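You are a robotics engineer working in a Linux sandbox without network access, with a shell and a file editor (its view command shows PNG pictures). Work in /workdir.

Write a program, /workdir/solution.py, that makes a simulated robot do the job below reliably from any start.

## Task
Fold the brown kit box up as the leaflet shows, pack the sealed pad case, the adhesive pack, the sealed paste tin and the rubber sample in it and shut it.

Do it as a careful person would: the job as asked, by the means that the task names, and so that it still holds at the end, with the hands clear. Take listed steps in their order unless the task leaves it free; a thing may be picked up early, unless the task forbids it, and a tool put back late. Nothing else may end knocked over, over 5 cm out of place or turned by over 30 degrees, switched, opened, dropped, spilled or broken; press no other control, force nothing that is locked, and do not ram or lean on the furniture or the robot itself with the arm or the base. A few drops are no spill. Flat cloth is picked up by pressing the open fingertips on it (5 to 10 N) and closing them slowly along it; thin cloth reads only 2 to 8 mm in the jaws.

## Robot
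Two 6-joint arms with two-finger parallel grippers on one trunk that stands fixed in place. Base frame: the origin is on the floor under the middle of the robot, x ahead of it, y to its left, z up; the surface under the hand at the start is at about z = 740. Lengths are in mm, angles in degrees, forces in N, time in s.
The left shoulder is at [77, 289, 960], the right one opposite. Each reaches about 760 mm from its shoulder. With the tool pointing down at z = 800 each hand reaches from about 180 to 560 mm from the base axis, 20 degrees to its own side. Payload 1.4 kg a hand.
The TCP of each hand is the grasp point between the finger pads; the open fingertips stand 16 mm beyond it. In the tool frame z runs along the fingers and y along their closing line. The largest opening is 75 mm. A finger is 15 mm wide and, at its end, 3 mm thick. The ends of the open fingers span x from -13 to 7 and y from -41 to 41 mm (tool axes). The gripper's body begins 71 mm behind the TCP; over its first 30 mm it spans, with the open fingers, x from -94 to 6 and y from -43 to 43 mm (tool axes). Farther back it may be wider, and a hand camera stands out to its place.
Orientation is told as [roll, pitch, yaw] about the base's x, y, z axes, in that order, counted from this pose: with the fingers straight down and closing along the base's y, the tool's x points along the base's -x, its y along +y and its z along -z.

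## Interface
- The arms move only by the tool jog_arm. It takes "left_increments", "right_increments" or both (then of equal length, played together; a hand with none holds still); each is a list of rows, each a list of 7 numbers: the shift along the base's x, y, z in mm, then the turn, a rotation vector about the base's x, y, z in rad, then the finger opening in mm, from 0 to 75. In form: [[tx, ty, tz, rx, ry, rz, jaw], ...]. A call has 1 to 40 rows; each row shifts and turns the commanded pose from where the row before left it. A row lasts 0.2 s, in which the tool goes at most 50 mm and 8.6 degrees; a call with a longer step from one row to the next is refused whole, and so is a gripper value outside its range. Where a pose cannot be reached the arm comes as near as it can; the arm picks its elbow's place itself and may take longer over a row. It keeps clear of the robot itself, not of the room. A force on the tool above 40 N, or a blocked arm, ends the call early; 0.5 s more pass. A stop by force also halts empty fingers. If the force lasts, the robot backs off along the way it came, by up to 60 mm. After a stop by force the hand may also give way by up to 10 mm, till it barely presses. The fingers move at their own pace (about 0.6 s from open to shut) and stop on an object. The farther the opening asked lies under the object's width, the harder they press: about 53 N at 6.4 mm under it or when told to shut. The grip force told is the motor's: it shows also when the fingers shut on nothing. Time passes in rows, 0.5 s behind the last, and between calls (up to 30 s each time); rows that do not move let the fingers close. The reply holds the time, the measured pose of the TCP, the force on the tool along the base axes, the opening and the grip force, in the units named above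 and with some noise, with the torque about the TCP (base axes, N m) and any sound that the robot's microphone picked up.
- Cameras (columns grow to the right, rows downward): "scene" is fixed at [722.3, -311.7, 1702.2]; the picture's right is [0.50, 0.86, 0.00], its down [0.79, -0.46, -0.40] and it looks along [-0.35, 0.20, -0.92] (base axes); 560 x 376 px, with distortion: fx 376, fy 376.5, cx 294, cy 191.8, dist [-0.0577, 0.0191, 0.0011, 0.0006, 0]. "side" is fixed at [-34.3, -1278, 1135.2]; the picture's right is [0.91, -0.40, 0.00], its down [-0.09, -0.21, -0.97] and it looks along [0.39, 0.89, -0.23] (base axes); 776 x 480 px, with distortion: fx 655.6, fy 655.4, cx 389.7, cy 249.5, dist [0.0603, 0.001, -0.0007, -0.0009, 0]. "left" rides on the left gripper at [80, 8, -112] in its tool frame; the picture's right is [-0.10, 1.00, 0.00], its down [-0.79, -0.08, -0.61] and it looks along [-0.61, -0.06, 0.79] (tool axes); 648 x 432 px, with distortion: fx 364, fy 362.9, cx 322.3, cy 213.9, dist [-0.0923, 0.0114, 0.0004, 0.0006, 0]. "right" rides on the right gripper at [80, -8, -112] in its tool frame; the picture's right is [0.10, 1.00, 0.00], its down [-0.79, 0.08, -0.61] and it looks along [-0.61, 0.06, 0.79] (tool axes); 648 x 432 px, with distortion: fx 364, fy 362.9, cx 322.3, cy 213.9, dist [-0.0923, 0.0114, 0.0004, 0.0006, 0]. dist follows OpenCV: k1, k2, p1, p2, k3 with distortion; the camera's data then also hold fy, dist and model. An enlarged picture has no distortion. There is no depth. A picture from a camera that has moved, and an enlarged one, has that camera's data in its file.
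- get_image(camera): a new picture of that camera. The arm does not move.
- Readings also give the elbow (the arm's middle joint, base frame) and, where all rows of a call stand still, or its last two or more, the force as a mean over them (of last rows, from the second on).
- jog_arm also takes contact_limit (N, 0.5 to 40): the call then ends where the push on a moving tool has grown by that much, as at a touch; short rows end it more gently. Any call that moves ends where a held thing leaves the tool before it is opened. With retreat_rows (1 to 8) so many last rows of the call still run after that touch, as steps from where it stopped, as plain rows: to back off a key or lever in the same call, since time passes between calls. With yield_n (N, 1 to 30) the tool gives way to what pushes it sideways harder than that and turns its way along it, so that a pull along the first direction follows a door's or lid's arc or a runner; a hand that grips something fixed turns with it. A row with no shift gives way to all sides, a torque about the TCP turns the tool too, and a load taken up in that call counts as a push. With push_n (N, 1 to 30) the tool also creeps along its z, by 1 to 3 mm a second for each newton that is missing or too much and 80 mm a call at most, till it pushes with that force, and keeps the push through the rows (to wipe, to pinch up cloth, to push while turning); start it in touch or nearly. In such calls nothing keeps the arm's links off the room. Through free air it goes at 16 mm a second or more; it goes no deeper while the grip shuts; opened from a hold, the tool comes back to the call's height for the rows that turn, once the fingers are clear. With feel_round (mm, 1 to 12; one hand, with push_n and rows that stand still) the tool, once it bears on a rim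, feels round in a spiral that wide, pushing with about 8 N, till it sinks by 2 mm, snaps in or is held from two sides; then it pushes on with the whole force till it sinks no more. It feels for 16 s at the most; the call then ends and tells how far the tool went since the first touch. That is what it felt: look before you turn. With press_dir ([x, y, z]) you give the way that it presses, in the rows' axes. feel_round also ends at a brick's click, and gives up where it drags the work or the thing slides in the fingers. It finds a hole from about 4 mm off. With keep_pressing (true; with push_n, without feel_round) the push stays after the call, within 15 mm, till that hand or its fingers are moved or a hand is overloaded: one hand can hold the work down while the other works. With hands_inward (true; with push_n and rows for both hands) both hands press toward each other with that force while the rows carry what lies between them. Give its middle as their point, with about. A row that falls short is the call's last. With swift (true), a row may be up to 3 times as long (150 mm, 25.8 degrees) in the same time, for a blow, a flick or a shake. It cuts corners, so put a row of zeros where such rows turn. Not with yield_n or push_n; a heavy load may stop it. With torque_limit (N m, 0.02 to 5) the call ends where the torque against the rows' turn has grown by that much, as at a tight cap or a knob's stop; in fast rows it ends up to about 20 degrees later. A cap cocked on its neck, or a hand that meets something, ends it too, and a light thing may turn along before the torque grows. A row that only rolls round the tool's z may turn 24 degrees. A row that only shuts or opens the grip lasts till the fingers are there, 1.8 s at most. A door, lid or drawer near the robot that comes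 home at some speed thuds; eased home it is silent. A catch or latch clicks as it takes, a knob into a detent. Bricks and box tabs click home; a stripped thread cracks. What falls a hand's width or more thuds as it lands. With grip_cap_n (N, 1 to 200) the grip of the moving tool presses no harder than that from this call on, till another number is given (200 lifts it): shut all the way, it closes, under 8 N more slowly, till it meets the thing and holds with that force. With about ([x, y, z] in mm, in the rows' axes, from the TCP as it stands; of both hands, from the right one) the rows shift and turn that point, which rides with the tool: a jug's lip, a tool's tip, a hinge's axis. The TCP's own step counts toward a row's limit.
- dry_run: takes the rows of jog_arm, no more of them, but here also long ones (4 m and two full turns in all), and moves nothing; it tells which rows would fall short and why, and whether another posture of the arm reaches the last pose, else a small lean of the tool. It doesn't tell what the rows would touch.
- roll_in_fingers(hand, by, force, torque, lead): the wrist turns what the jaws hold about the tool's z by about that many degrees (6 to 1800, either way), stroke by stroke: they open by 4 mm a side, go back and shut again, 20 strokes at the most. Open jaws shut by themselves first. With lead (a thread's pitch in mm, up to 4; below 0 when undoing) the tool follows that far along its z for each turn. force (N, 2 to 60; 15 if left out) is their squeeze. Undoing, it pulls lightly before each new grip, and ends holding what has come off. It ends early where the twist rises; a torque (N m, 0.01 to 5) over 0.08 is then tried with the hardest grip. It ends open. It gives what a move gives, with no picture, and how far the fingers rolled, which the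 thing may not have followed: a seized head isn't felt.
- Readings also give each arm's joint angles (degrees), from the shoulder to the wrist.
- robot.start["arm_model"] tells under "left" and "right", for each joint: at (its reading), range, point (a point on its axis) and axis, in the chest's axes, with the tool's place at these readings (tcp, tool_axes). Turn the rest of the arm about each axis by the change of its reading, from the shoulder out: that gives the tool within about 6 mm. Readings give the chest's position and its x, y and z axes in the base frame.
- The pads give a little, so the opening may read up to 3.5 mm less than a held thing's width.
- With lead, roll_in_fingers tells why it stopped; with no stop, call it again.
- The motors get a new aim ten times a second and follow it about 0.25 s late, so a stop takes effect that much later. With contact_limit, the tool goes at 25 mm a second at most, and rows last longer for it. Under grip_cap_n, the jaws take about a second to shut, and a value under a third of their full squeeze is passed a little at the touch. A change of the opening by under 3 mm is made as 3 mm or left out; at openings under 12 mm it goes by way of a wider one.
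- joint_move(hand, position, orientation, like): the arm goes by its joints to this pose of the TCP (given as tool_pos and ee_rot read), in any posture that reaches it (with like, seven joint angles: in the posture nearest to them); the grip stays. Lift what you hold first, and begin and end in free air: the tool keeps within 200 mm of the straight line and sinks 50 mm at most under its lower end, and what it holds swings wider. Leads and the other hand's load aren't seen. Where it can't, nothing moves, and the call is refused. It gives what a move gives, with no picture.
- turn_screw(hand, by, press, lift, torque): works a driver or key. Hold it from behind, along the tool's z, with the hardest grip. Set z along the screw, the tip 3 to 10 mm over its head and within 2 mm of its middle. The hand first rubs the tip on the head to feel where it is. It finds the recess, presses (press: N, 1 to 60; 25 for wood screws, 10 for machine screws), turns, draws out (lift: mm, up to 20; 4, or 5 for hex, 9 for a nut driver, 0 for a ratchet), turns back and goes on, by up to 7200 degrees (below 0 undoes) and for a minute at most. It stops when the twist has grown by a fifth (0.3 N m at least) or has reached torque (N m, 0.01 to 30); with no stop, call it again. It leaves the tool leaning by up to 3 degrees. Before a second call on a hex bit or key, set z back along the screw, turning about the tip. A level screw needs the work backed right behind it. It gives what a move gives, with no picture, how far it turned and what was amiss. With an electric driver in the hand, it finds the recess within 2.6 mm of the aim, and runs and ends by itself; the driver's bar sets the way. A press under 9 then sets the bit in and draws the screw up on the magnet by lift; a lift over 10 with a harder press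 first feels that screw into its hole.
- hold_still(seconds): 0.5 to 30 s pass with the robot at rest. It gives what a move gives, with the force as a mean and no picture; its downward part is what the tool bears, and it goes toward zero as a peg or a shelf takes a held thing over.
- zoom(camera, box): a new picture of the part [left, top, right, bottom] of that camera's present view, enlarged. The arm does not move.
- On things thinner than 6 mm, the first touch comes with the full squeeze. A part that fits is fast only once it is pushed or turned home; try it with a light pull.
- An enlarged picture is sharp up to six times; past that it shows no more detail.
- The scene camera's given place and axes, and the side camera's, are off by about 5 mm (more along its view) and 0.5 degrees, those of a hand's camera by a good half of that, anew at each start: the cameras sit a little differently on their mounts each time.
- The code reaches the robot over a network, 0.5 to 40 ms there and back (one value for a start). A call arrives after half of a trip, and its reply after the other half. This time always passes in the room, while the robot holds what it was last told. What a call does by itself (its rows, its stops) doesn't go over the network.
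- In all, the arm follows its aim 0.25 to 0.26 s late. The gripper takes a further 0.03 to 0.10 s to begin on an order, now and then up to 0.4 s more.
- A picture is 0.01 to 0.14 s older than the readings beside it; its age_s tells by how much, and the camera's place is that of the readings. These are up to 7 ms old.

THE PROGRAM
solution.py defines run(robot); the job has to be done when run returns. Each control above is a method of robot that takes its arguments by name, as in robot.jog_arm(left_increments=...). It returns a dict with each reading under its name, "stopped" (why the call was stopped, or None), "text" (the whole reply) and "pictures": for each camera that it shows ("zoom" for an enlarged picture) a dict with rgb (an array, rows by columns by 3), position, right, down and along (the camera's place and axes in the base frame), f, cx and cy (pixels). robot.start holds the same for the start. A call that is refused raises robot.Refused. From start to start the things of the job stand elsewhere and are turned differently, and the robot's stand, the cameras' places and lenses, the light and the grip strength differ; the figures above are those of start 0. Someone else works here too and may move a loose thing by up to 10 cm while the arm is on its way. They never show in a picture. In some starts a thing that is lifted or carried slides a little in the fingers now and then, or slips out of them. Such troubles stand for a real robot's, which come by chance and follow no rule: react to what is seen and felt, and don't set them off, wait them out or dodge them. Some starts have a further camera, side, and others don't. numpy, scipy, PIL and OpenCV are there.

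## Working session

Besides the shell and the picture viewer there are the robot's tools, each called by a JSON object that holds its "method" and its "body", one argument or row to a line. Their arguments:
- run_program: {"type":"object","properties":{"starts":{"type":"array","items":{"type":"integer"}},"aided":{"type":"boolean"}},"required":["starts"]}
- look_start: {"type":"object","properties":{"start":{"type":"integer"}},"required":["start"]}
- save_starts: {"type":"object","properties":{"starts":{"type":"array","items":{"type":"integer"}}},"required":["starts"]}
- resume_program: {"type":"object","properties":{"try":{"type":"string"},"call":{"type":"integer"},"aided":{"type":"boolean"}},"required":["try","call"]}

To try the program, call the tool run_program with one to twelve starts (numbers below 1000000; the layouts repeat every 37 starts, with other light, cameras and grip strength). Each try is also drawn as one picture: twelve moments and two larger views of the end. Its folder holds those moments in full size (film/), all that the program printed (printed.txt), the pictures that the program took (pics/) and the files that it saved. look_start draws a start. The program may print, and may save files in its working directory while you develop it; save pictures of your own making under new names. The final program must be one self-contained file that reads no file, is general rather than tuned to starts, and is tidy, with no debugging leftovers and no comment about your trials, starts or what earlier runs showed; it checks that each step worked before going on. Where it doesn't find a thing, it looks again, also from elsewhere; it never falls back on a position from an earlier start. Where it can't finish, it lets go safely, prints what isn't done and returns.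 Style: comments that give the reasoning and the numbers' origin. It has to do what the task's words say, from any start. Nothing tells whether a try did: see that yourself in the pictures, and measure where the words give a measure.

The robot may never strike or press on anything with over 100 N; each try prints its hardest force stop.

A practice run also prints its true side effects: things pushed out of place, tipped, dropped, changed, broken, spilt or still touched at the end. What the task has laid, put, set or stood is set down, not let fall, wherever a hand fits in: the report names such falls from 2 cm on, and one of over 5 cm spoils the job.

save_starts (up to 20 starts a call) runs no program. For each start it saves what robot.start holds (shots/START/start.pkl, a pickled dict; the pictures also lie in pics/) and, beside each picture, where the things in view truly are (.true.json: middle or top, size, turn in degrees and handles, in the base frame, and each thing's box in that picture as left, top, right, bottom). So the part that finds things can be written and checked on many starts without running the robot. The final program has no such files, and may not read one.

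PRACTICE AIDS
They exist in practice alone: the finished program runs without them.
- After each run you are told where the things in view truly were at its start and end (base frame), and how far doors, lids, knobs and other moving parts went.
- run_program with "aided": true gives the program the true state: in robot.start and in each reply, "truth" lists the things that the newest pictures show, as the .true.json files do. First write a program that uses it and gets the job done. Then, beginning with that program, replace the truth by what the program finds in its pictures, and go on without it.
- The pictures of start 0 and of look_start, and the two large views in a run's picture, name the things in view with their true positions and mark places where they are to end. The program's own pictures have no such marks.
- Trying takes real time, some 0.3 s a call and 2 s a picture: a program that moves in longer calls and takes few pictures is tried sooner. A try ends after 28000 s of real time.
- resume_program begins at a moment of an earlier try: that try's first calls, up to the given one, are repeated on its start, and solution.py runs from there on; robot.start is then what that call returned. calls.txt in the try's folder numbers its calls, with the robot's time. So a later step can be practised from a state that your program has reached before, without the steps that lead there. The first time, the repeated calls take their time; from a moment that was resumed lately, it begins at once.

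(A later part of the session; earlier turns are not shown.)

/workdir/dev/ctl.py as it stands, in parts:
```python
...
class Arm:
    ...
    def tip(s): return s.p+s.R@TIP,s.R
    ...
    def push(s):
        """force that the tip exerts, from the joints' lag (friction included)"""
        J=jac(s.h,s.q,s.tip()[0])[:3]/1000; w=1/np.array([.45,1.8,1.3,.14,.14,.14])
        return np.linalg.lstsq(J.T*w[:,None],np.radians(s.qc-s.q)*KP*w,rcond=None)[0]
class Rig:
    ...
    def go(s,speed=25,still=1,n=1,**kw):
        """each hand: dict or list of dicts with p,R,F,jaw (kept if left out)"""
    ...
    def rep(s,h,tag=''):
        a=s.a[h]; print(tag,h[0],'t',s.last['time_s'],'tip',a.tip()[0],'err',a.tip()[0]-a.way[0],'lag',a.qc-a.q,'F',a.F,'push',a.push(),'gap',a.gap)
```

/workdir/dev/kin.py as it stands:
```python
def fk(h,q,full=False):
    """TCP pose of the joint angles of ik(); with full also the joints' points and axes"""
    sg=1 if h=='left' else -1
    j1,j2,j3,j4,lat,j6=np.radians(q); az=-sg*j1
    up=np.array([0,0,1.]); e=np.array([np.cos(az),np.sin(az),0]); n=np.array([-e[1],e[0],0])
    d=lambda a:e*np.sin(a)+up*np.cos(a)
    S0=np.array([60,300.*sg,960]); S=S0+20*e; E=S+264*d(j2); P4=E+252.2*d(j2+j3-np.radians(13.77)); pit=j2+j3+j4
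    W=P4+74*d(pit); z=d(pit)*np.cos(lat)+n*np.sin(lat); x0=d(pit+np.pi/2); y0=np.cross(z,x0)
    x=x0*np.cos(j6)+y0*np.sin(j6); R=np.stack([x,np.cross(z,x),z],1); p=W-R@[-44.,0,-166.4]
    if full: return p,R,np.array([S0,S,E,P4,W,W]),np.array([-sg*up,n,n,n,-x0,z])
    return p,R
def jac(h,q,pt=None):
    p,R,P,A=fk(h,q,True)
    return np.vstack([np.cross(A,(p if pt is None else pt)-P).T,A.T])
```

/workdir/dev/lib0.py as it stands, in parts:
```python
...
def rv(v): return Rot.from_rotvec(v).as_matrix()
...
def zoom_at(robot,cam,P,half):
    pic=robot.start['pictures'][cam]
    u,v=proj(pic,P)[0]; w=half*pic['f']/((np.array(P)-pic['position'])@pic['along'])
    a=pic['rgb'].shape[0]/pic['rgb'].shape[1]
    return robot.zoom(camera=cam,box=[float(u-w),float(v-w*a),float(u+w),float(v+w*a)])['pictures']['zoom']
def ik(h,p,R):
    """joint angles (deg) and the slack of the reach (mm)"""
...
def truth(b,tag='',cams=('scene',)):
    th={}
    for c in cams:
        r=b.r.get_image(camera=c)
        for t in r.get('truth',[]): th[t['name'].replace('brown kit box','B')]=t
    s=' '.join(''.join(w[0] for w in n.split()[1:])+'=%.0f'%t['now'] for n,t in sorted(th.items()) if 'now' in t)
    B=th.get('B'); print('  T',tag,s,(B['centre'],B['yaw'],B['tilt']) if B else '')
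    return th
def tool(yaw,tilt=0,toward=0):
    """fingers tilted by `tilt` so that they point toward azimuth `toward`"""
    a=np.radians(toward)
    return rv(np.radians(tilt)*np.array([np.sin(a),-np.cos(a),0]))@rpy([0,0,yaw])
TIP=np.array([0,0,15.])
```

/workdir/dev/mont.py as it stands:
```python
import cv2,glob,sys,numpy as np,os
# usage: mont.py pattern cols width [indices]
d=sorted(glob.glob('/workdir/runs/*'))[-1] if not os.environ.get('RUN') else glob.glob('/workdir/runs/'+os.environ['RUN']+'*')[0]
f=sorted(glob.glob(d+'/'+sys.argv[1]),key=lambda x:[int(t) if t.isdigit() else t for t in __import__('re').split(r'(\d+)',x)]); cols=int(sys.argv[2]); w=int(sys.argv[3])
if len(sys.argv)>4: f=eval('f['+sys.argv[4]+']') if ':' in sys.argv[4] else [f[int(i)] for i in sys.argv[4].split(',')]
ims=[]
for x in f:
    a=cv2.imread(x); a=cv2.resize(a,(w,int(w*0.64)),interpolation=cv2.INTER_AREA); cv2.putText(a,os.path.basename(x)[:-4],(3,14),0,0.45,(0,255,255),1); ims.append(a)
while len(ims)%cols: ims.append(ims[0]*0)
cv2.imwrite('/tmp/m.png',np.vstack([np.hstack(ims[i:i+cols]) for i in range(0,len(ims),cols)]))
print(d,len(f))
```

{"method": "run_program", "body": {
  "starts": [18],
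  "aided": true
}}

```text
start 18: the program ran to its end; ended at 39 s after 34 calls; force stops 0; side effects: kit box is still touched; picture: runs/010_start18/film.png
truly, at the start (base frame, mm): brown kit box middle [349.0, -91.0, 741.0], turned -171.0 degrees; sealed pad case middle [481.0, 112.0, 749.0], turned -6.0 degrees; brown kit box inside top [349.0, -93.0, 743.0], turned -171.0 degrees; adhesive pack middle [507.0, 228.0, 750.0], turned 123.0 degrees; sealed paste tin middle [290.0, 160.0, 749.0], turned -19.0 degrees; rubber sample middle [359.0, 265.0, 749.0], turned 125.0 degrees; brown kit box right front ear middle [214.0, 2.0, 741.0], turned to -0.0 degrees (shut 90.0, open 0.0); brown kit box right side middle [232.0, -109.0, 741.0], turned to 0.0 degrees (shut 90.0, open 0.0); brown kit box front wall middle [331.0, 21.0, 741.0], turned to -0.0 degrees (shut 90.0, open 0.0); brown kit box wall top middle [326.0, 50.0, 741.0], turned to -0.0 degrees (shut 90.0, open 0.0); brown kit box inner wall middle [322.0, 79.0, 741.0], turned to -0.0 degrees (shut 90.0, open 0.0); brown kit box right back ear middle [249.0, -221.0, 741.0], turned to 0.0 degrees (shut 90.0, open 0.0); brown kit box back wall middle [366.0, -203.0, 741.0], turned to -0.0 degrees (shut 90.0, open 0.0); brown kit box left front ear middle [448.0, 38.0, 741.0], turned to -0.0 degrees (shut 90.0, open 0.0); brown kit box left side middle [465.0, -73.0, 741.0], turned to 0.0 degrees (shut 90.0, open 0.0); brown kit box left back ear middle [483.0, -184.0, 741.0], turned to 0.0 degrees (shut 90.0, open 0.0)
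truly, at the end (base frame, mm): brown kit box middle [348.0, -93.0, 741.0], turned -172.0 degrees; sealed pad case middle [481.0, 112.0, 749.0], turned -6.0 degrees; brown kit box inside top [348.0, -94.0, 743.0], turned -172.0 degrees; adhesive pack middle [507.0, 228.0, 750.0], turned 123.0 degrees; sealed paste tin middle [290.0, 160.0, 749.0], turned -19.0 degrees; rubber sample middle [359.0, 265.0, 749.0], turned 125.0 degrees; brown kit box front wall middle [332.0, 20.0, 742.0], turned to 0.1 degrees (shut 90.0, open 0.0); brown kit box wall top middle [327.0, 49.0, 742.0], turned to -0.0 degrees (shut 90.0, open 0.0); brown kit box right front ear middle [215.0, 2.0, 742.0], turned to 0.1 degrees (shut 90.0, open 0.0); brown kit box inner wall middle [323.0, 78.0, 742.0], turned to -0.0 degrees (shut 90.0, open 0.0); brown kit box left side middle [465.0, -76.0, 742.0], turned to 0.0 degrees (shut 90.0, open 0.0); brown kit box right side middle [231.0, -109.0, 742.0], turned to 0.0 degrees (shut 90.0, open 0.0); box leaflet middle [676.0, -120.0, 873.0], turned -93.0 degrees; brown kit box left back ear middle [480.0, -187.0, 742.0], turned to -0.0 degrees (shut 90.0, open 0.0); brown kit box left front ear middle [449.0, 35.0, 742.0], turned to 0.0 degrees (shut 90.0, open 0.0); brown kit box back wall middle [363.0, -205.0, 742.0], turned to 0.0 degrees (shut 90.0, open 0.0)
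truly, parts that move: brown kit box right front ear turns from 90 (shut) to 0 (open) degrees: -0 at the start, -0 to 0.1 on the way, 0.1 at the end; brown kit box right side turns from 90 (shut) to 0 (open) degrees: 0 at the start, 0 to 0 on the way, 0 at the end; brown kit box front wall turns from 90 (shut) to 0 (open) degrees: -0 at the start, -0 to 0.1 on the way, 0.1 at the end; brown kit box wall top turns from 90 (shut) to 0 (open) degrees: -0 at the start, -0 to -0 on the way, -0 at the end; brown kit box inner wall turns from 90 (shut) to 0 (open) degrees: -0 at the start, -0 to -0 on the way, -0 at the end; brown kit box right back ear turns from 90 (shut) to 0 (open) degrees: 0 at the start, 0 to 0 on the way, 0 at the end; brown kit box back wall turns from 90 (shut) to 0 (open) degrees: -0 at the start, -0 to -0 on the way, 0 at the end; brown kit box left front ear turns from 90 (shut) to 0 (open) degrees: -0 at the start, -0 to -0 on the way, 0 at the end
 11.2 tip [519.9 -82.8 741.1] err [1.8 1.7 1.1] lag [ 0.2  1.2  1.1 -0.7  0.4  0. ] F [ 0.8 -0.4  1.5] push [ 0.2  1.1 -3.7] gap 0.0
 l t 13.1 tip [306.7 -22.4 743.5] err [-1.7  4.2  0.5] lag [-0.2  5.8  3.   4.1  0.5  0.3] F [-2.   1.  21.7] push [  2.3  -2.1 -23. ] gap 0.0
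 r t 13.1 tip [519.9 -83.3 740. ] err [1.8 1.1 0. ] lag [ 0.2  2.1  1.5 -0.4 -0.3  0. ] F [1.9 0.2 6.9] push [ 0.1  1.1 -6.3] gap 0.0
open r t 15.1 tip [544.  -79.1 743.4] err [25.9  5.4  3.4] lag [ 0.6  2.2  1.8  4.4  0.1 -0.5] F [3.6 0.  6.2] push [-2.6  0.4 -5.5] gap 60.1
  T  bw=0 fw=0 iw=-0 lbe=-0 lfe=0 ls=0 rfe=0 rs=0 wt=-0 ([349.0, -91.0, 741.0], -171.0, 0)
push r t 16.3 tip [523.4 -85.4 741. ] err [-2.6 -2.2 -2.4] lag [ 0.3  2.7 -1.1  6.9  0.9 -1.4] F [-4.5 -2.8  0.3] push [-4.6 -1.1  0.7] gap 60.1
  T  bw=0 fw=0 iw=-0 lbe=-0 lfe=0 ls=-0 rfe=0 rs=0 wt=-0 ([349.0, -91.0, 741.0], -171.0, 0)
10 r t 17.8 tip [523.9 -85.6 746.4] err [-1.7 -2.3 -5.9] lag [ 0.4 -1.2 -0.5  6.6  1.2 -1.3] F [ 5.4  0.2 -4.2] push [-4.4 -1.3  5.3] gap 60.1
  T 10 bw=0 fw=0 iw=-0 lbe=-0 lfe=0 ls=4 rfe=0 rs=0 wt=-0 ([349.0, -91.0, 741.0], -171.0, 0)
20 r t 19.2 tip [522.4 -86.5 750.9] err [-0.9 -2.8 -9.7] lag [ 0.8 -1.7  1.2  6.8  1.5 -0.9] F [12.4  2.7 -3.5] push [-4.8 -0.5  2.9] gap 60.1
  T 20 bw=-0 fw=0 iw=-0 lbe=-0 lfe=0 ls=9 rfe=0 rs=0 wt=-0 ([348.0, -92.0, 742.0], -171.0, 0)
30 r t 20.7 tip [490.6 -88.3 757.9] err [-28.9  -4.1 -10. ] lag [ 0.2 -1.9  1.   0.4  0.6 -0.3] F [ 9.   3.  -1.4] push [-0.3  0.2  1.5] gap 60.5
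  T 30 bw=-0 fw=0 iw=-0 lbe=-0 lfe=0 ls=-0 rfe=0 rs=0 wt=-0 ([347.0, -93.0, 741.0], -172.0, 0)
50 r t 22.5 tip [486.2 -89.6 771.5] err [-21.5  -3.5  -7.4] lag [ 0.3 -1.7  0.8 -0.7  0.4  0.3] F [ 7.7  3.5 -1.3] push [0.2 0.7 0.2] gap 60.5
  T 50 bw=-0 fw=0 iw=-0 lbe=-0 lfe=0 ls=-0 rfe=0 rs=0 wt=-0 ([347.0, -93.0, 741.0], -172.0, 0)
70 r t 24.5 tip [480.8 -90.7 778.6] err [-11.2  -2.1  -5.8] lag [ 0.5 -1.6  0.5 -0.2  0.1  0.6] F [ 7.6  2.2 -1.2] push [-0.1  0.7 -0.3] gap 60.5
  T 70 bw=-0 fw=0 iw=-0 lbe=-0 lfe=0 ls=0 rfe=0 rs=0 wt=-0 ([347.0, -93.0, 741.0], -172.0, 0)
90 r t 26.4 tip [473.8 -90.8 782.3] err [-0.3  0.6 -2.1] lag [ 0.5 -1.8  1.  -0.9 -0.2  0.7] F [ 6.5  2.  -1.9] push [ 0.4  0.9 -1.5] gap 60.5
  T 90 bw=-0 fw=0 iw=-0 lbe=-0 lfe=0 ls=0 rfe=0 rs=0 wt=-0 ([347.0, -93.0, 741.0], -172.0, 0)
  T rel bw=-0 fw=0 iw=-0 lbe=-0 lfe=0 ls=0 rfe=0 rs=0 wt=-0 ([347.0, -93.0, 741.0], -172.0, 0)
  T later bw=0 fw=0 iw=-0 lbe=-0 lfe=0 ls=0 rfe=0 rs=0 wt=-0 ([348.0, -93.0, 741.0], -172.0, 0)
```

```bash
cd /workdir; head -13 runs/010_start18/printed.txt | cut -c1-170; python3 dev/mont.py 'pics/*zoom.png' 3 500 0:6
```

```text
 l t 6.6 tip [306.8 -24.1 752.7] err [-1.6  2.5 -2.3] lag [ 0.2  1.   0.6 -1.2  0.6  0.2] F [ 1.2 -1.   1.9] push [ 1.5 -1.8 -6. ] gap 0.0
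 r t 6.6 tip [519.  -84.6 754.3] err [ 1.  -0.1 -0.7] lag [-0.1  1.3  0.3 -0.2  0.5 -0. ] F [0.6 0.2 1.8] push [ 0.1  0.4 -1.5] gap 0.0
 l t 7.6 tip [308.  -26.3 753.9] err [-0.4  0.3 -1.1] lag [-0.2 -1.2  0.6 -1.3 -0.4 -0.7] F [ 1.4 -2.  -1.2] push [ 0.1 -0.4  1.5] gap 0.0
 r t 7.6 tip [518.9 -84.5 755.9] err [ 0.9 -0.   0.9] lag [ 0.2  1.3 -0.7  0.4 -0.5  0. ] F [-8.6 -2.7  0.3] push [-0.2  0.2 -2. ] gap 0.0
 l t 8.6 tip [308.  -28.4 754.4] err [-0.4 -1.9 -0.6] lag [ 0.1 -1.4  0.6 -0.9  0.6 -0.2] F [ 2.3 -3.4 -1.7] push [0.2 0.2 2.2] gap 0.0
 r t 8.6 tip [518.4 -84.2 754.9] err [ 0.3  0.3 -0.1] lag [ 0.3  1.1  0.9 -0.8  0.4  0.1] F [-0.8 -0.2  2.1] push [ 0.2  1.2 -3.6] gap 0.0
 l t 9.6 tip [309.7 -27.4 755.6] err [ 1.2 -0.9  0.6] lag [-0.2 -1.3  0.5  1.1  0.6  0.8] F [ 2.2 -3.6 -1.9] push [-0.6  2.   4. ] gap 0.0
 r t 9.6 tip [518.3 -84.1 754.7] err [ 0.2  0.4 -0.3] lag [ 0.3  1.1  0.9 -0.8  0.4  0.1] F [-0.3 -0.1  1.4] push [ 0.2  1.2 -3.4] gap 0.0
 l t 11.2 tip [307.5 -24.3 745.8] err [-1.   2.3  2.8] lag [-0.2  2.   0.4 -1.5  0.5  0.4] F [-0.8  0.   6.1] push [ 2.5 -2.4 -8.8] gap 0.0
 r t 11.2 tip [519.9 -82.8 741.1] err [1.8 1.7 1.1] lag [ 0.2  1.2  1.1 -0.7  0.4  0. ] F [ 0.8 -0.4  1.5] push [ 0.2  1.1 -3.7] gap 0.0
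 l t 13.1 tip [306.7 -22.4 743.5] err [-1.7  4.2  0.5] lag [-0.2  5.8  3.   4.1  0.5  0.3] F [-2.   1.  21.7] push [  2.3  -2.1 -23. ] gap 0.0
 r t 13.1 tip [519.9 -83.3 740. ] err [1.8 1.1 0. ] lag [ 0.2  2.1  1.5 -0.4 -0.3  0. ] F [1.9 0.2 6.9] push [ 0.1  1.1 -6.3] gap 0.0
open r t 15.1 tip [544.  -79.1 743.4] err [25.9  5.4  3.4] lag [ 0.6  2.2  1.8  4.4  0.1 -0.5] F [3.6 0.  6.2] push [-2.6  0.4 -5.5] gap 60.1
/workdir/runs/010_start18 6
```

View /tmp/m.png

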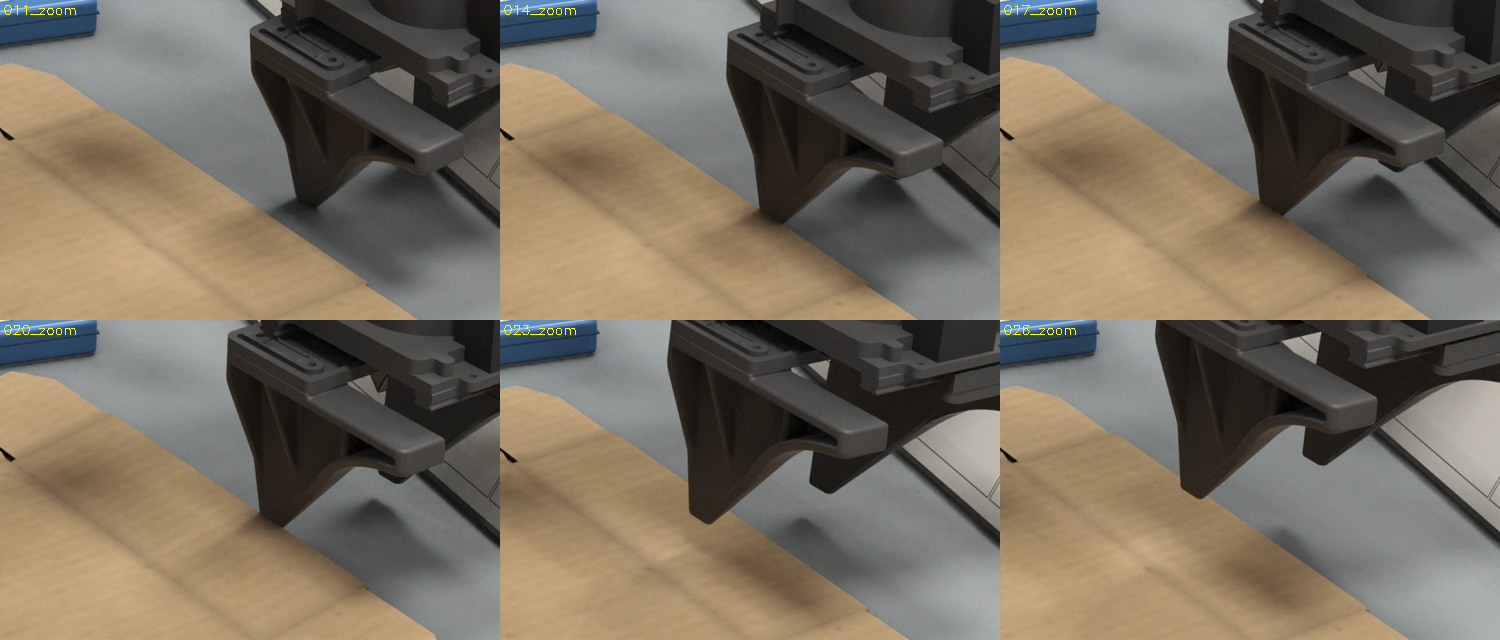

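```bash
cd /workdir
cat > dev/e5.py <<'E'
def run(robot):
    b=Rig(robot)
    B=[t for t in robot.start['truth'] if t['name']=='brown kit box'][0]
    c=np.array(B['centre']); c[2]=740; ya=B['yaw']+180 if B['yaw']<0 else B['yaw']-180
    Rb=rv([0,0,np.radians(ya)]); P=lambda u,v,z: c+Rb@[u,v,z]; V=lambda *x:Rb@x
    RL=tool(-45,25,-50); RR=tool(ya-88,8,180+ya)
    b.go(right=[dict(p=P(60,-60,120),R=RR,jaw=0),dict(p=P(150,-20,50)),dict(p=P(160,-20,15))],left=[{},dict(p=P(-30,70,60),R=RL,jaw=0),dict(p=P(-30,70,15))])
    b.go(left=dict(p=P(-30,70,3),F=[0,0,-15]),right=dict(p=P(158,-20,0),F=[0,0,-1]),speed=4); b.rep('right')
    z0=b.a['right'].tip()[0][2]-740
    b.go(right=dict(p=P(150,-20,z0),F=V(-8,0,-1)),left=dict(F=V(5,0,-15)),still=1); b.rep('right','push');truth(b)
    u0=(Rb.T@(b.a['right'].tip()[0]-c))[0]; print(u0)
    def arc(a,N):
        t=np.radians(a); return dict(p=P(u0-53+53*np.cos(t),-20,z0+53*np.sin(t)),F=V(-N*np.cos(t)-2*np.sin(t),0,-N*np.sin(t)*0.6+2*np.cos(t)))
    b.go(right=[arc(a,8) for a in (5,10,15,20,25,30,35,40)],speed=8); b.rep('right',40);truth(b); zoom_at(robot,'side',P(145,-20,20),100)
    b.go(right=[arc(a,N) for a,N in ((50,5),(60,3))],left=dict(F=V(2,0,-15)),speed=8); b.rep('right',60);truth(b); zoom_at(robot,'side',P(145,-20,20),100)
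    for u,z in ((95,38),(75,38),(60,30)):
        b.go(right=dict(p=P(u,-20,z),F=V(-2,0,0)),speed=8); b.rep('right',u);truth(b); zoom_at(robot,'side',P(145,-20,20),100)
        b.go(right=dict(p=P(150,-20,z),F=[0,0,0]),speed=15);truth(b,'rel')
    robot.hold_still(seconds=20);truth(b,'later')
E
cat dev/lib0.py dev/kin.py dev/ctl.py dev/e5.py > solution.py
```

```text
(no output)
```

{"method": "run_program", "body": {
  "starts": [18],
  "aided": true
}}

```text
start 18: the program ran to its end; ended at 49 s after 27 calls; force stops 0; side effects: kit box is still touched; picture: runs/011_start18/film.png
truly, at the start (base frame, mm): brown kit box middle [349.0, -91.0, 741.0], turned -171.0 degrees; sealed pad case middle [481.0, 112.0, 749.0], turned -6.0 degrees; brown kit box inside top [349.0, -93.0, 743.0], turned -171.0 degrees; adhesive pack middle [507.0, 228.0, 750.0], turned 123.0 degrees; sealed paste tin middle [290.0, 160.0, 749.0], turned -19.0 degrees; rubber sample middle [359.0, 265.0, 749.0], turned 125.0 degrees; brown kit box right front ear middle [214.0, 2.0, 741.0], turned to -0.0 degrees (shut 90.0, open 0.0); brown kit box right side middle [232.0, -109.0, 741.0], turned to 0.0 degrees (shut 90.0, open 0.0); brown kit box front wall middle [331.0, 21.0, 741.0], turned to -0.0 degrees (shut 90.0, open 0.0); brown kit box wall top middle [326.0, 50.0, 741.0], turned to -0.0 degrees (shut 90.0, open 0.0); brown kit box inner wall middle [322.0, 79.0, 741.0], turned to -0.0 degrees (shut 90.0, open 0.0); brown kit box right back ear middle [249.0, -221.0, 741.0], turned to 0.0 degrees (shut 90.0, open 0.0); brown kit box back wall middle [366.0, -203.0, 741.0], turned to -0.0 degrees (shut 90.0, open 0.0); brown kit box left front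 ear middle [448.0, 38.0, 741.0], turned to -0.0 degrees (shut 90.0, open 0.0); brown kit box left side middle [465.0, -73.0, 741.0], turned to 0.0 degrees (shut 90.0, open 0.0); brown kit box left back ear middle [483.0, -184.0, 741.0], turned to 0.0 degrees (shut 90.0, open 0.0)
truly, at the end (base frame, mm): brown kit box middle [347.0, -94.0, 741.0], turned -173.0 degrees; sealed pad case middle [481.0, 112.0, 749.0], turned -6.0 degrees; brown kit box inside top [347.0, -96.0, 743.0], turned -173.0 degrees; adhesive pack middle [507.0, 228.0, 750.0], turned 123.0 degrees; sealed paste tin middle [290.0, 160.0, 749.0], turned -19.0 degrees; rubber sample middle [359.0, 265.0, 749.0], turned 125.0 degrees; brown kit box front wall middle [333.0, 18.0, 742.0], turned to 0.1 degrees (shut 90.0, open 0.0); brown kit box left side middle [464.0, -80.0, 742.0], turned to 0.0 degrees (shut 90.0, open 0.0); brown kit box wall top middle [329.0, 48.0, 742.0], turned to -0.0 degrees (shut 90.0, open 0.0); brown kit box right front ear middle [216.0, 3.0, 742.0], turned to 0.1 degrees (shut 90.0, open 0.0); brown kit box inner wall middle [326.0, 77.0, 742.0], turned to -0.0 degrees (shut 90.0, open 0.0); brown kit box right side middle [229.0, -109.0, 742.0], turned to 0.0 degrees (shut 90.0, open 0.0); brown kit box left back ear middle [477.0, -192.0, 742.0], turned to -0.0 degrees (shut 90.0, open 0.0); brown kit box left front ear middle [450.0, 32.0, 742.0], turned to 0.0 degrees (shut 90.0, open 0.0); box leaflet middle [647.0, -120.0, 873.0], turned -90.0 degrees; brown kit box back wall middle [360.0, -207.0, 742.0], turned to 0.0 degrees (shut 90.0, open 0.0)
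truly, parts that move: brown kit box right front ear turns from 90 (shut) to 0 (open) degrees: -0 at the start, -0 to 0.1 on the way, 0.1 at the end; brown kit box right side turns from 90 (shut) to 0 (open) degrees: 0 at the start, 0 to 0 on the way, 0 at the end; brown kit box front wall turns from 90 (shut) to 0 (open) degrees: -0 at the start, -0 to 0.1 on the way, 0.1 at the end; brown kit box wall top turns from 90 (shut) to 0 (open) degrees: -0 at the start, -0 to -0 on the way, -0 at the end; brown kit box inner wall turns from 90 (shut) to 0 (open) degrees: -0 at the start, -0 to -0 on the way, -0 at the end; brown kit box right back ear turns from 90 (shut) to 0 (open) degrees: 0 at the start, 0 to 0 on the way, 0 at the end; brown kit box back wall turns from 90 (shut) to 0 (open) degrees: -0 at the start, -0 to -0 on the way, 0 at the end; brown kit box left front ear turns from 90 (shut) to 0 (open) degrees: -0 at the start, -0 to -0 on the way, 0 at the end
 r t 8.4 tip [509.6 -85.9 741.5] err [1.4 0.2 1.5] lag [ 0.1  1.7  1.  -0.9  0.2 -0.2] F [3.  1.4 4.7] push [-0.1  0.8 -3.8] gap 0.0
push r t 10.0 tip [491.  -89.2 742.5] err [-9.3 -1.9  1. ] lag [ 1.1  0.3  2.5  8.4  1.3 -1.3] F [14.   2.3  0.6] push [-6.5  0.  -2. ] gap 0.0
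  T  bw=0 fw=0 iw=-0 lbe=-0 lfe=0 ls=-0 rfe=0 rs=0 wt=-0 ([349.0, -91.0, 741.0], -171.0, 0)
140.50564001919435
40 r t 12.6 tip [ 418.3 -104.3  767.5] err [-60.4 -13.6  -8.1] lag [ 0.4 -1.6  0.6 -0.6  0.3 -0.1] F [ 8.3  4.1 -2.3] push [-0.   0.7 -0.3] gap 0.0
  T  bw=0 fw=0 iw=-0 lbe=-0 lfe=0 ls=-0 rbe=0 rfe=0 rs=0 wt=-0 ([346.0, -94.0, 741.0], -173.0, 0)
60 r t 14.2 tip [436.7 -97.1 781.1] err [-28.   -4.2  -6.4] lag [ 0.3 -1.7  0.6 -0.6  0.   0.8] F [ 7.6  2.5 -1.7] push [ 0.3  0.5 -0.1] gap 0.0
  T  bw=0 fw=0 iw=-0 lbe=-0 lfe=0 ls=-0 rfe=0 rs=0 wt=-0 ([346.0, -94.0, 741.0], -173.0, 0)
95 r t 15.7 tip [428.8 -98.3 775.2] err [-17.2  -2.4  -2.8] lag [ 0.4 -1.7  0.9 -0.9 -0.   0.8] F [ 6.7  1.5 -1.9] push [ 0.1  0.8 -1.4] gap 0.0
  T  bw=0 fw=0 iw=-0 lbe=-0 lfe=0 ls=-0 rfe=0 rs=0 wt=-0 ([346.0, -94.0, 741.0], -173.0, 0)
  T rel bw=0 fw=0 iw=-0 lbe=-0 lfe=0 ls=0 rfe=0 rs=0 wt=-0 ([346.0, -94.0, 741.0], -173.0, 0)
75 r t 20.1 tip [ 409.8 -103.3  774.2] err [-16.4  -4.3  -3.8] lag [ 0.5 -1.6  0.6 -0.5  0.4  0.5] F [ 6.2  1.  -2.6] push [-0.1  1.  -0.7] gap 0.0
  T  bw=0 fw=0 iw=-0 lbe=-0 lfe=0 ls=0 rbe=0 rfe=0 rs=0 wt=-0 ([346.0, -94.0, 741.0], -173.0, 0)
  T rel bw=0 fw=0 iw=-0 lbe=-0 lfe=0 ls=0 rfe=0 rs=0 wt=-0 ([346.0, -94.0, 741.0], -173.0, 0)
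60 r t 25.7 tip [ 394.5 -106.   766.5] err [-16.9  -4.6  -3.5] lag [ 0.5 -1.5  0.6 -0.5  0.4  0.8] F [ 5.2  1.4 -1.6] push [-0.2  1.  -1. ] gap 0.0
  T  bw=0 fw=0 iw=-0 lbe=-0 lfe=0 ls=0 rbe=0 rfe=0 rs=0 wt=-0 ([346.0, -94.0, 741.0], -173.0, 0)
  T rel bw=0 fw=0 iw=-0 lbe=-0 lfe=0 ls=0 rfe=0 rs=0 wt=-0 ([346.0, -94.0, 741.0], -173.0, 0)
  T later bw=0 fw=0 iw=-0 lbe=-0 lfe=0 ls=0 rfe=0 rs=0 wt=-0 ([347.0, -94.0, 741.0], -173.0, 0)
```

```bash
cd /workdir; cat >> dev/ctl.py <<'E'
def ang(b,*names):
    d={''.join(w[0] for w in t['name'].split()[3:]):t['now'] for t in b.last.get('truth',[]) if 'now' in t}
    return ' '.join('%s=%.1f'%(n,d[n]) for n in (names or sorted(d)) if n in d)
def boxframe(r):
    T={t['name']:t for t in r['truth']}; B=T['brown kit box']
    c=np.array(B['centre']); c[2]=740; ya=B['yaw']+180 if B['yaw']<0 else B['yaw']-180
    Rb=rv([0,0,np.radians(ya)]); return c,ya,Rb,(lambda u,v,z: c+Rb@[u,v,z]),(lambda *x:Rb@x)
E
cat > dev/e5.py <<'E'
def run(robot):
    b=Rig(robot); c,ya,Rb,P,V=boxframe(robot.start)
    RL=tool(-45,25,-50); A=b.a['right']
    b.go(right=dict(p=P(60,-60,120),jaw=0),left=dict(p=P(-30,70,60),R=RL,jaw=0))
    b.go(left=[dict(p=P(-30,70,15)),dict(p=P(-30,70,3),F=[0,0,-15])],speed=8)
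    for name,RR,jaw,off in (('closed',tool(ya-88,8,180+ya),0,0),('pad',tool(ya-88,12,180+ya),24,12),('edge',tool(ya,0,0),0,6)):
        o=RR[:,1]*off*np.sign(RR[:,1]@V(1,0,0)) if name=='pad' else RR[:,0]*off
        b.go(right=[dict(p=P(120,-20,50)-o,R=RR,jaw=jaw,F=[0,0,0]),dict(p=P(160,-20,15)-o)],left=dict(F=[0,0,-15]))
        b.go(right=dict(p=P(158,-20,0)-o,F=[0,0,-2]),speed=4)
        z0=(A.tip()[0]+o)[2]-740
        b.go(right=dict(p=P(142,-20,z0)-o,F=V(-7,0,-3)),left=dict(F=V(5,0,-15)),still=2)
        u0=(Rb.T@(A.tip()[0]+o-c)); print(name,z0,u0); robot.get_image(camera='scene')
        zoom_at(robot,'side',P(145,-20,8),35)
        for a in (0,3,6,9,12,16,20,25,30,36,42):
            t=np.radians(a); N=7
            b.go(right=dict(p=P(u0[0]-53+53*np.cos(t),-20,u0[2]+53*np.sin(t))-o,F=V(-N*np.cos(t)-np.sin(t),0,-N*np.sin(t)*0.5+min(a/6,1))),speed=8,still=0)
            q=Rb.T@(A.tip()[0]+o-c)
            print(' ',a,ang(b,'ls'),q-u0,Rb.T@A.push())
            if a in (6,12): zoom_at(robot,'side',P(145,-20,8),35)
            if q[0]-u0[0]<53*(np.cos(t)-1)-15: break
        b.go(right=dict(p=P(160,-20,50)-o,F=[0,0,0]),speed=15); print('rel',ang(b,'ls'))
        if max([t['now'] for t in b.last['truth'] if 'now' in t])>4: break
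E
cat dev/lib0.py dev/kin.py dev/ctl.py dev/e5.py > solution.py
```

```text
(no output)
```

{"method": "run_program", "body": {
  "starts": [18],
  "aided": true
}}

```text
start 18: the program ran to its end; ended at 42 s after 42 calls; force stops 0; side effects: kit box is still touched; picture: runs/012_start18/film.png
truly, at the start (base frame, mm): brown kit box middle [349.0, -91.0, 741.0], turned -171.0 degrees; sealed pad case middle [481.0, 112.0, 749.0], turned -6.0 degrees; brown kit box inside top [349.0, -93.0, 743.0], turned -171.0 degrees; adhesive pack middle [507.0, 228.0, 750.0], turned 123.0 degrees; sealed paste tin middle [290.0, 160.0, 749.0], turned -19.0 degrees; rubber sample middle [359.0, 265.0, 749.0], turned 125.0 degrees; brown kit box right front ear middle [214.0, 2.0, 741.0], turned to -0.0 degrees (shut 90.0, open 0.0); brown kit box right side middle [232.0, -109.0, 741.0], turned to 0.0 degrees (shut 90.0, open 0.0); brown kit box front wall middle [331.0, 21.0, 741.0], turned to -0.0 degrees (shut 90.0, open 0.0); brown kit box wall top middle [326.0, 50.0, 741.0], turned to -0.0 degrees (shut 90.0, open 0.0); brown kit box inner wall middle [322.0, 79.0, 741.0], turned to -0.0 degrees (shut 90.0, open 0.0); brown kit box right back ear middle [249.0, -221.0, 741.0], turned to 0.0 degrees (shut 90.0, open 0.0); brown kit box back wall middle [366.0, -203.0, 741.0], turned to -0.0 degrees (shut 90.0, open 0.0); brown kit box left front ear middle [448.0, 38.0, 741.0], turned to -0.0 degrees (shut 90.0, open 0.0); brown kit box left side middle [465.0, -73.0, 741.0], turned to 0.0 degrees (shut 90.0, open 0.0); brown kit box left back ear middle [483.0, -184.0, 741.0], turned to 0.0 degrees (shut 90.0, open 0.0)
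truly, at the end (base frame, mm): brown kit box middle [344.0, -97.0, 741.0], turned -175.0 degrees; sealed pad case middle [481.0, 112.0, 749.0], turned -6.0 degrees; brown kit box inside top [344.0, -99.0, 743.0], turned -175.0 degrees; adhesive pack middle [507.0, 228.0, 750.0], turned 123.0 degrees; sealed paste tin middle [290.0, 160.0, 749.0], turned -19.0 degrees; rubber sample middle [359.0, 265.0, 749.0], turned 125.0 degrees; brown kit box left side middle [462.0, -86.0, 742.0], turned to -0.0 degrees (shut 90.0, open 0.0); brown kit box front wall middle [334.0, 16.0, 742.0], turned to 0.2 degrees (shut 90.0, open 0.0); brown kit box wall top middle [332.0, 46.0, 742.0], turned to -0.0 degrees (shut 90.0, open 0.0); brown kit box right front ear middle [217.0, 5.0, 742.0], turned to 0.2 degrees (shut 90.0, open 0.0); brown kit box inner wall middle [329.0, 75.0, 742.0], turned to -0.0 degrees (shut 90.0, open 0.0); brown kit box left back ear middle [472.0, -199.0, 742.0], turned to 0.0 degrees (shut 90.0, open 0.0); brown kit box right side middle [226.0, -107.0, 742.0], turned to 0.0 degrees (shut 90.0, open 0.0); brown kit box left front ear middle [452.0, 26.0, 742.0], turned to 0.1 degrees (shut 90.0, open 0.0); box leaflet middle [647.0, -120.0, 873.0], turned -90.0 degrees; brown kit box back wall middle [354.0, -210.0, 742.0], turned to -0.0 degrees (shut 90.0, open 0.0)
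truly, parts that move: brown kit box right front ear turns from 90 (shut) to 0 (open) degrees: -0 at the start, -0 to 0.2 on the way, 0.2 at the end; brown kit box right side turns from 90 (shut) to 0 (open) degrees: 0 at the start, 0 to 0 on the way, 0 at the end; brown kit box front wall turns from 90 (shut) to 0 (open) degrees: -0 at the start, -0 to 0.2 on the way, 0.2 at the end; brown kit box wall top turns from 90 (shut) to 0 (open) degrees: -0 at the start, -0 to -0 on the way, -0 at the end; brown kit box inner wall turns from 90 (shut) to 0 (open) degrees: -0 at the start, -0 to -0 on the way, -0 at the end; brown kit box right back ear turns from 90 (shut) to 0 (open) degrees: 0 at the start, 0 to 0 on the way, 0 at the end; brown kit box back wall turns from 90 (shut) to 0 (open) degrees: -0 at the start, -0.1 to -0 on the way, -0 at the end; brown kit box left front ear turns from 90 (shut) to 0 (open) degrees: -0 at the start, -0 to 0.1 on the way, 0.1 at the end
closed 0.9424485692644566 [140.9 -19.7   1.7]
  0 ls=-0.0 [ 0.1 -0.1  0.4] [-6.7  0.5 -0.2]
  3 ls=0.0 [-0.2 -0.2  0.8] [-7.5  0.   2.1]
  6 ls=0.0 [-0.4 -0.4  1. ] [-7.6 -0.1  3.2]
  9 ls=2.4 [-0.8 -0.8  3.1] [-7.8  0.1  2.5]
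  12 ls=3.1 [-1.5 -1.7  4. ] [-7.7  0.2  2.7]
  16 ls=4.9 [-2.  -2.9  5.7] [-7.7  0.4  2.5]
  20 ls=7.6 [-3.4 -5.   8.6] [-7.6  0.7  3.1]
  25 ls=0.2 [-60.9  -3.5  17. ] [-0.4  0.4  0.6]
rel ls=0.2
pad 4.572360565921258 [135.5 -19.9   3.1]
  0 ls=-0.0 [-0.5  0.3 -0.2] [-6.3  0.6 -0.5]
  3 ls=0.0 [-0.5  0.2  0.1] [-7.3 -0.1  2.5]
  6 ls=2.4 [-0.8 -0.2  2.7] [-7.3 -0.   3.1]
  9 ls=2.4 [-1.1 -0.6  2.8] [-7.5  0.   2.8]
  12 ls=3.7 [-1.7 -1.4  3.5] [-7.6  0.1  3.1]
  16 ls=4.4 [-1.9 -2.4  4.5] [-7.5  0.3  2.9]
  20 ls=6.6 [-2.3 -2.9  6.5] [-7.5  0.4  3. ]
  25 ls=0.3 [-8.  -5.3 12.6] [-6.9  0.8  2.9]
  30 ls=-0.0 [-58.8  -2.6  22.5] [-0.1  0.2  1.3]
   SHORT right row 3 (row 3: joint 4 at its end (1 is at the shoulder); short by 11.0 mm and 1.0 degrees)
rel ls=-0.0
   SHORT right row 1 (row 1: joint 4 at its end (1 is at the shoulder); short by 5.0 mm and 3.0 degrees)
   SHORT right row 1 (row 1: joint 4 at its end (1 is at the shoulder); short by 2.0 mm and 6.0 degrees)
edge 21.25414547284015 [140.1 -30.7  23.7]
  0 ls=-0.0 [-26.2  -0.6 -15.7] [-4.9  2.7 -6.3]
rel ls=-0.0
```

```bash
cd /workdir; python3 dev/mont.py 'pics/*zoom.png' 3 480 0:6
```

```text
/workdir/runs/012_start18 6
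```

View /tmp/m.png

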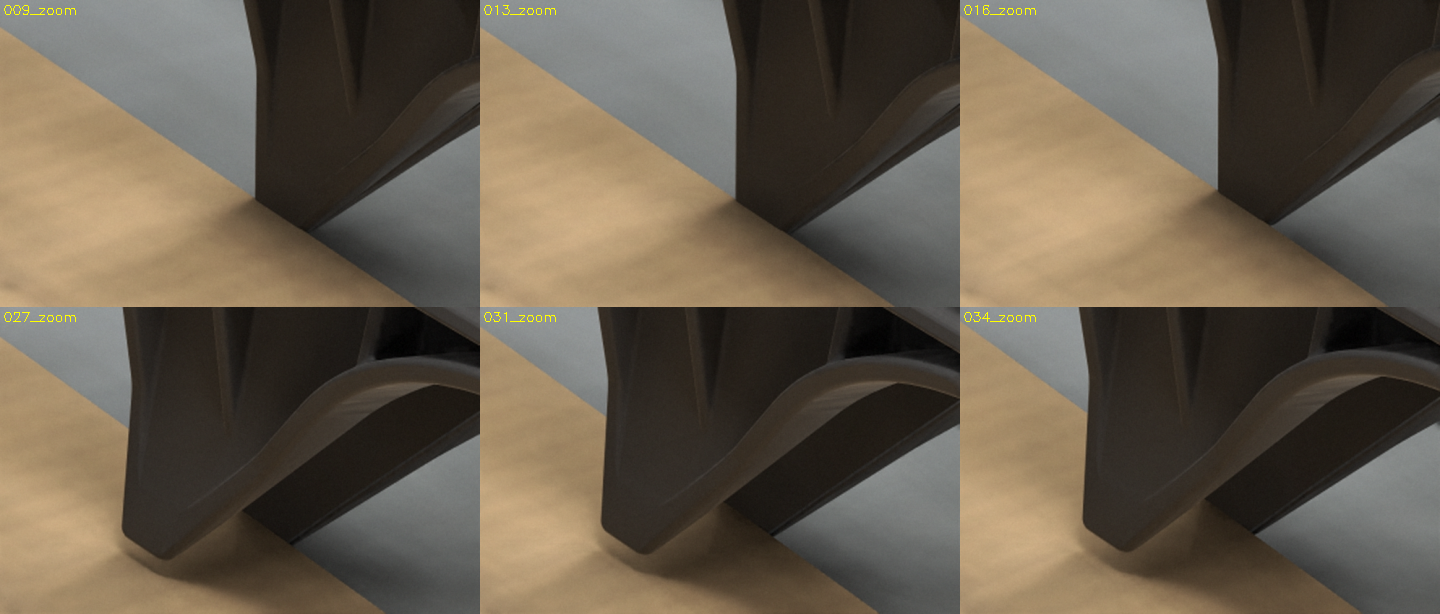

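```bash
cd /workdir
cat > dev/e6.py <<'E'
def run(robot):
    b=Rig(robot); c,ya,Rb,P,V=boxframe(robot.start); A=b.a['right']
    RL=tool(-45,25,-50); RR=tool(0,0,0)
    b.go(right=dict(p=P(0,-200,60),R=RR,jaw=0),left=dict(p=P(20,60,60),R=RL,jaw=0))
    b.go(left=[dict(p=P(20,60,15)),dict(p=P(20,60,3),F=[0,0,-4])],right=[dict(p=P(0,-200,15)),dict(p=P(0,-200,3),F=[0,0,-4])],speed=8)
    b.go(left=dict(p=P(-20,60,3),F=V(-2,0,-4)),right=dict(p=P(-40,-200,3),F=V(-2,0,-4)),speed=8,still=2); b.rep('left'); b.rep('right')
    r=robot.get_image(camera='scene'); c0=c; c,ya,Rb,P,V=boxframe(r); print('moved',c-c0,ya)
    RR=tool(ya+90,35,ya)
    print(ik('right',P(-160,-30,-15)-RR@TIP,RR))
    b.go(left=dict(p=b.a['left'].tip()[0],F=[0,0,-15]),right=[dict(p=P(0,-200,60),F=[0,0,0]),dict(p=P(-175,-30,40),R=RR),dict(p=P(-165,-30,-12))])
    robot.get_image(camera='scene')
    def st(u,z,F=(0,0,0)):
        b.go(right=dict(p=P(u,-30,z),F=V(*F)),speed=8,still=1)
        print(' ',u,z,ang(b,'rs'),Rb.T@(A.tip()[0]-c),Rb.T@A.push(),(A.qc-A.q)[3:5])
    st(-135,-10)
    for u,z in ((-130,-3),(-125,5),(-120,12),(-115,20),(-110,27)): st(u,z)
    zoom_at(robot,'side',P(-130,-20,20),100)
    st(-130,0); st(-110,27); st(-100,32); st(-90,35); st(-80,37); st(-130,20)
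    st(-80,37); st(-65,38); st(-50,38); zoom_at(robot,'side',P(-130,-20,20),100); st(-130,30)
    st(-50,35); st(-35,30); st(-20,25);zoom_at(robot,'side',P(-130,-20,20),100); st(-130,30)
    for i in range(3): b.last=robot.hold_still(seconds=10); print(ang(b))
    print(boxframe(b.last)[:2],c)
E
cat dev/lib0.py dev/kin.py dev/ctl.py dev/e6.py > solution.py
```

```text
(no output)
```

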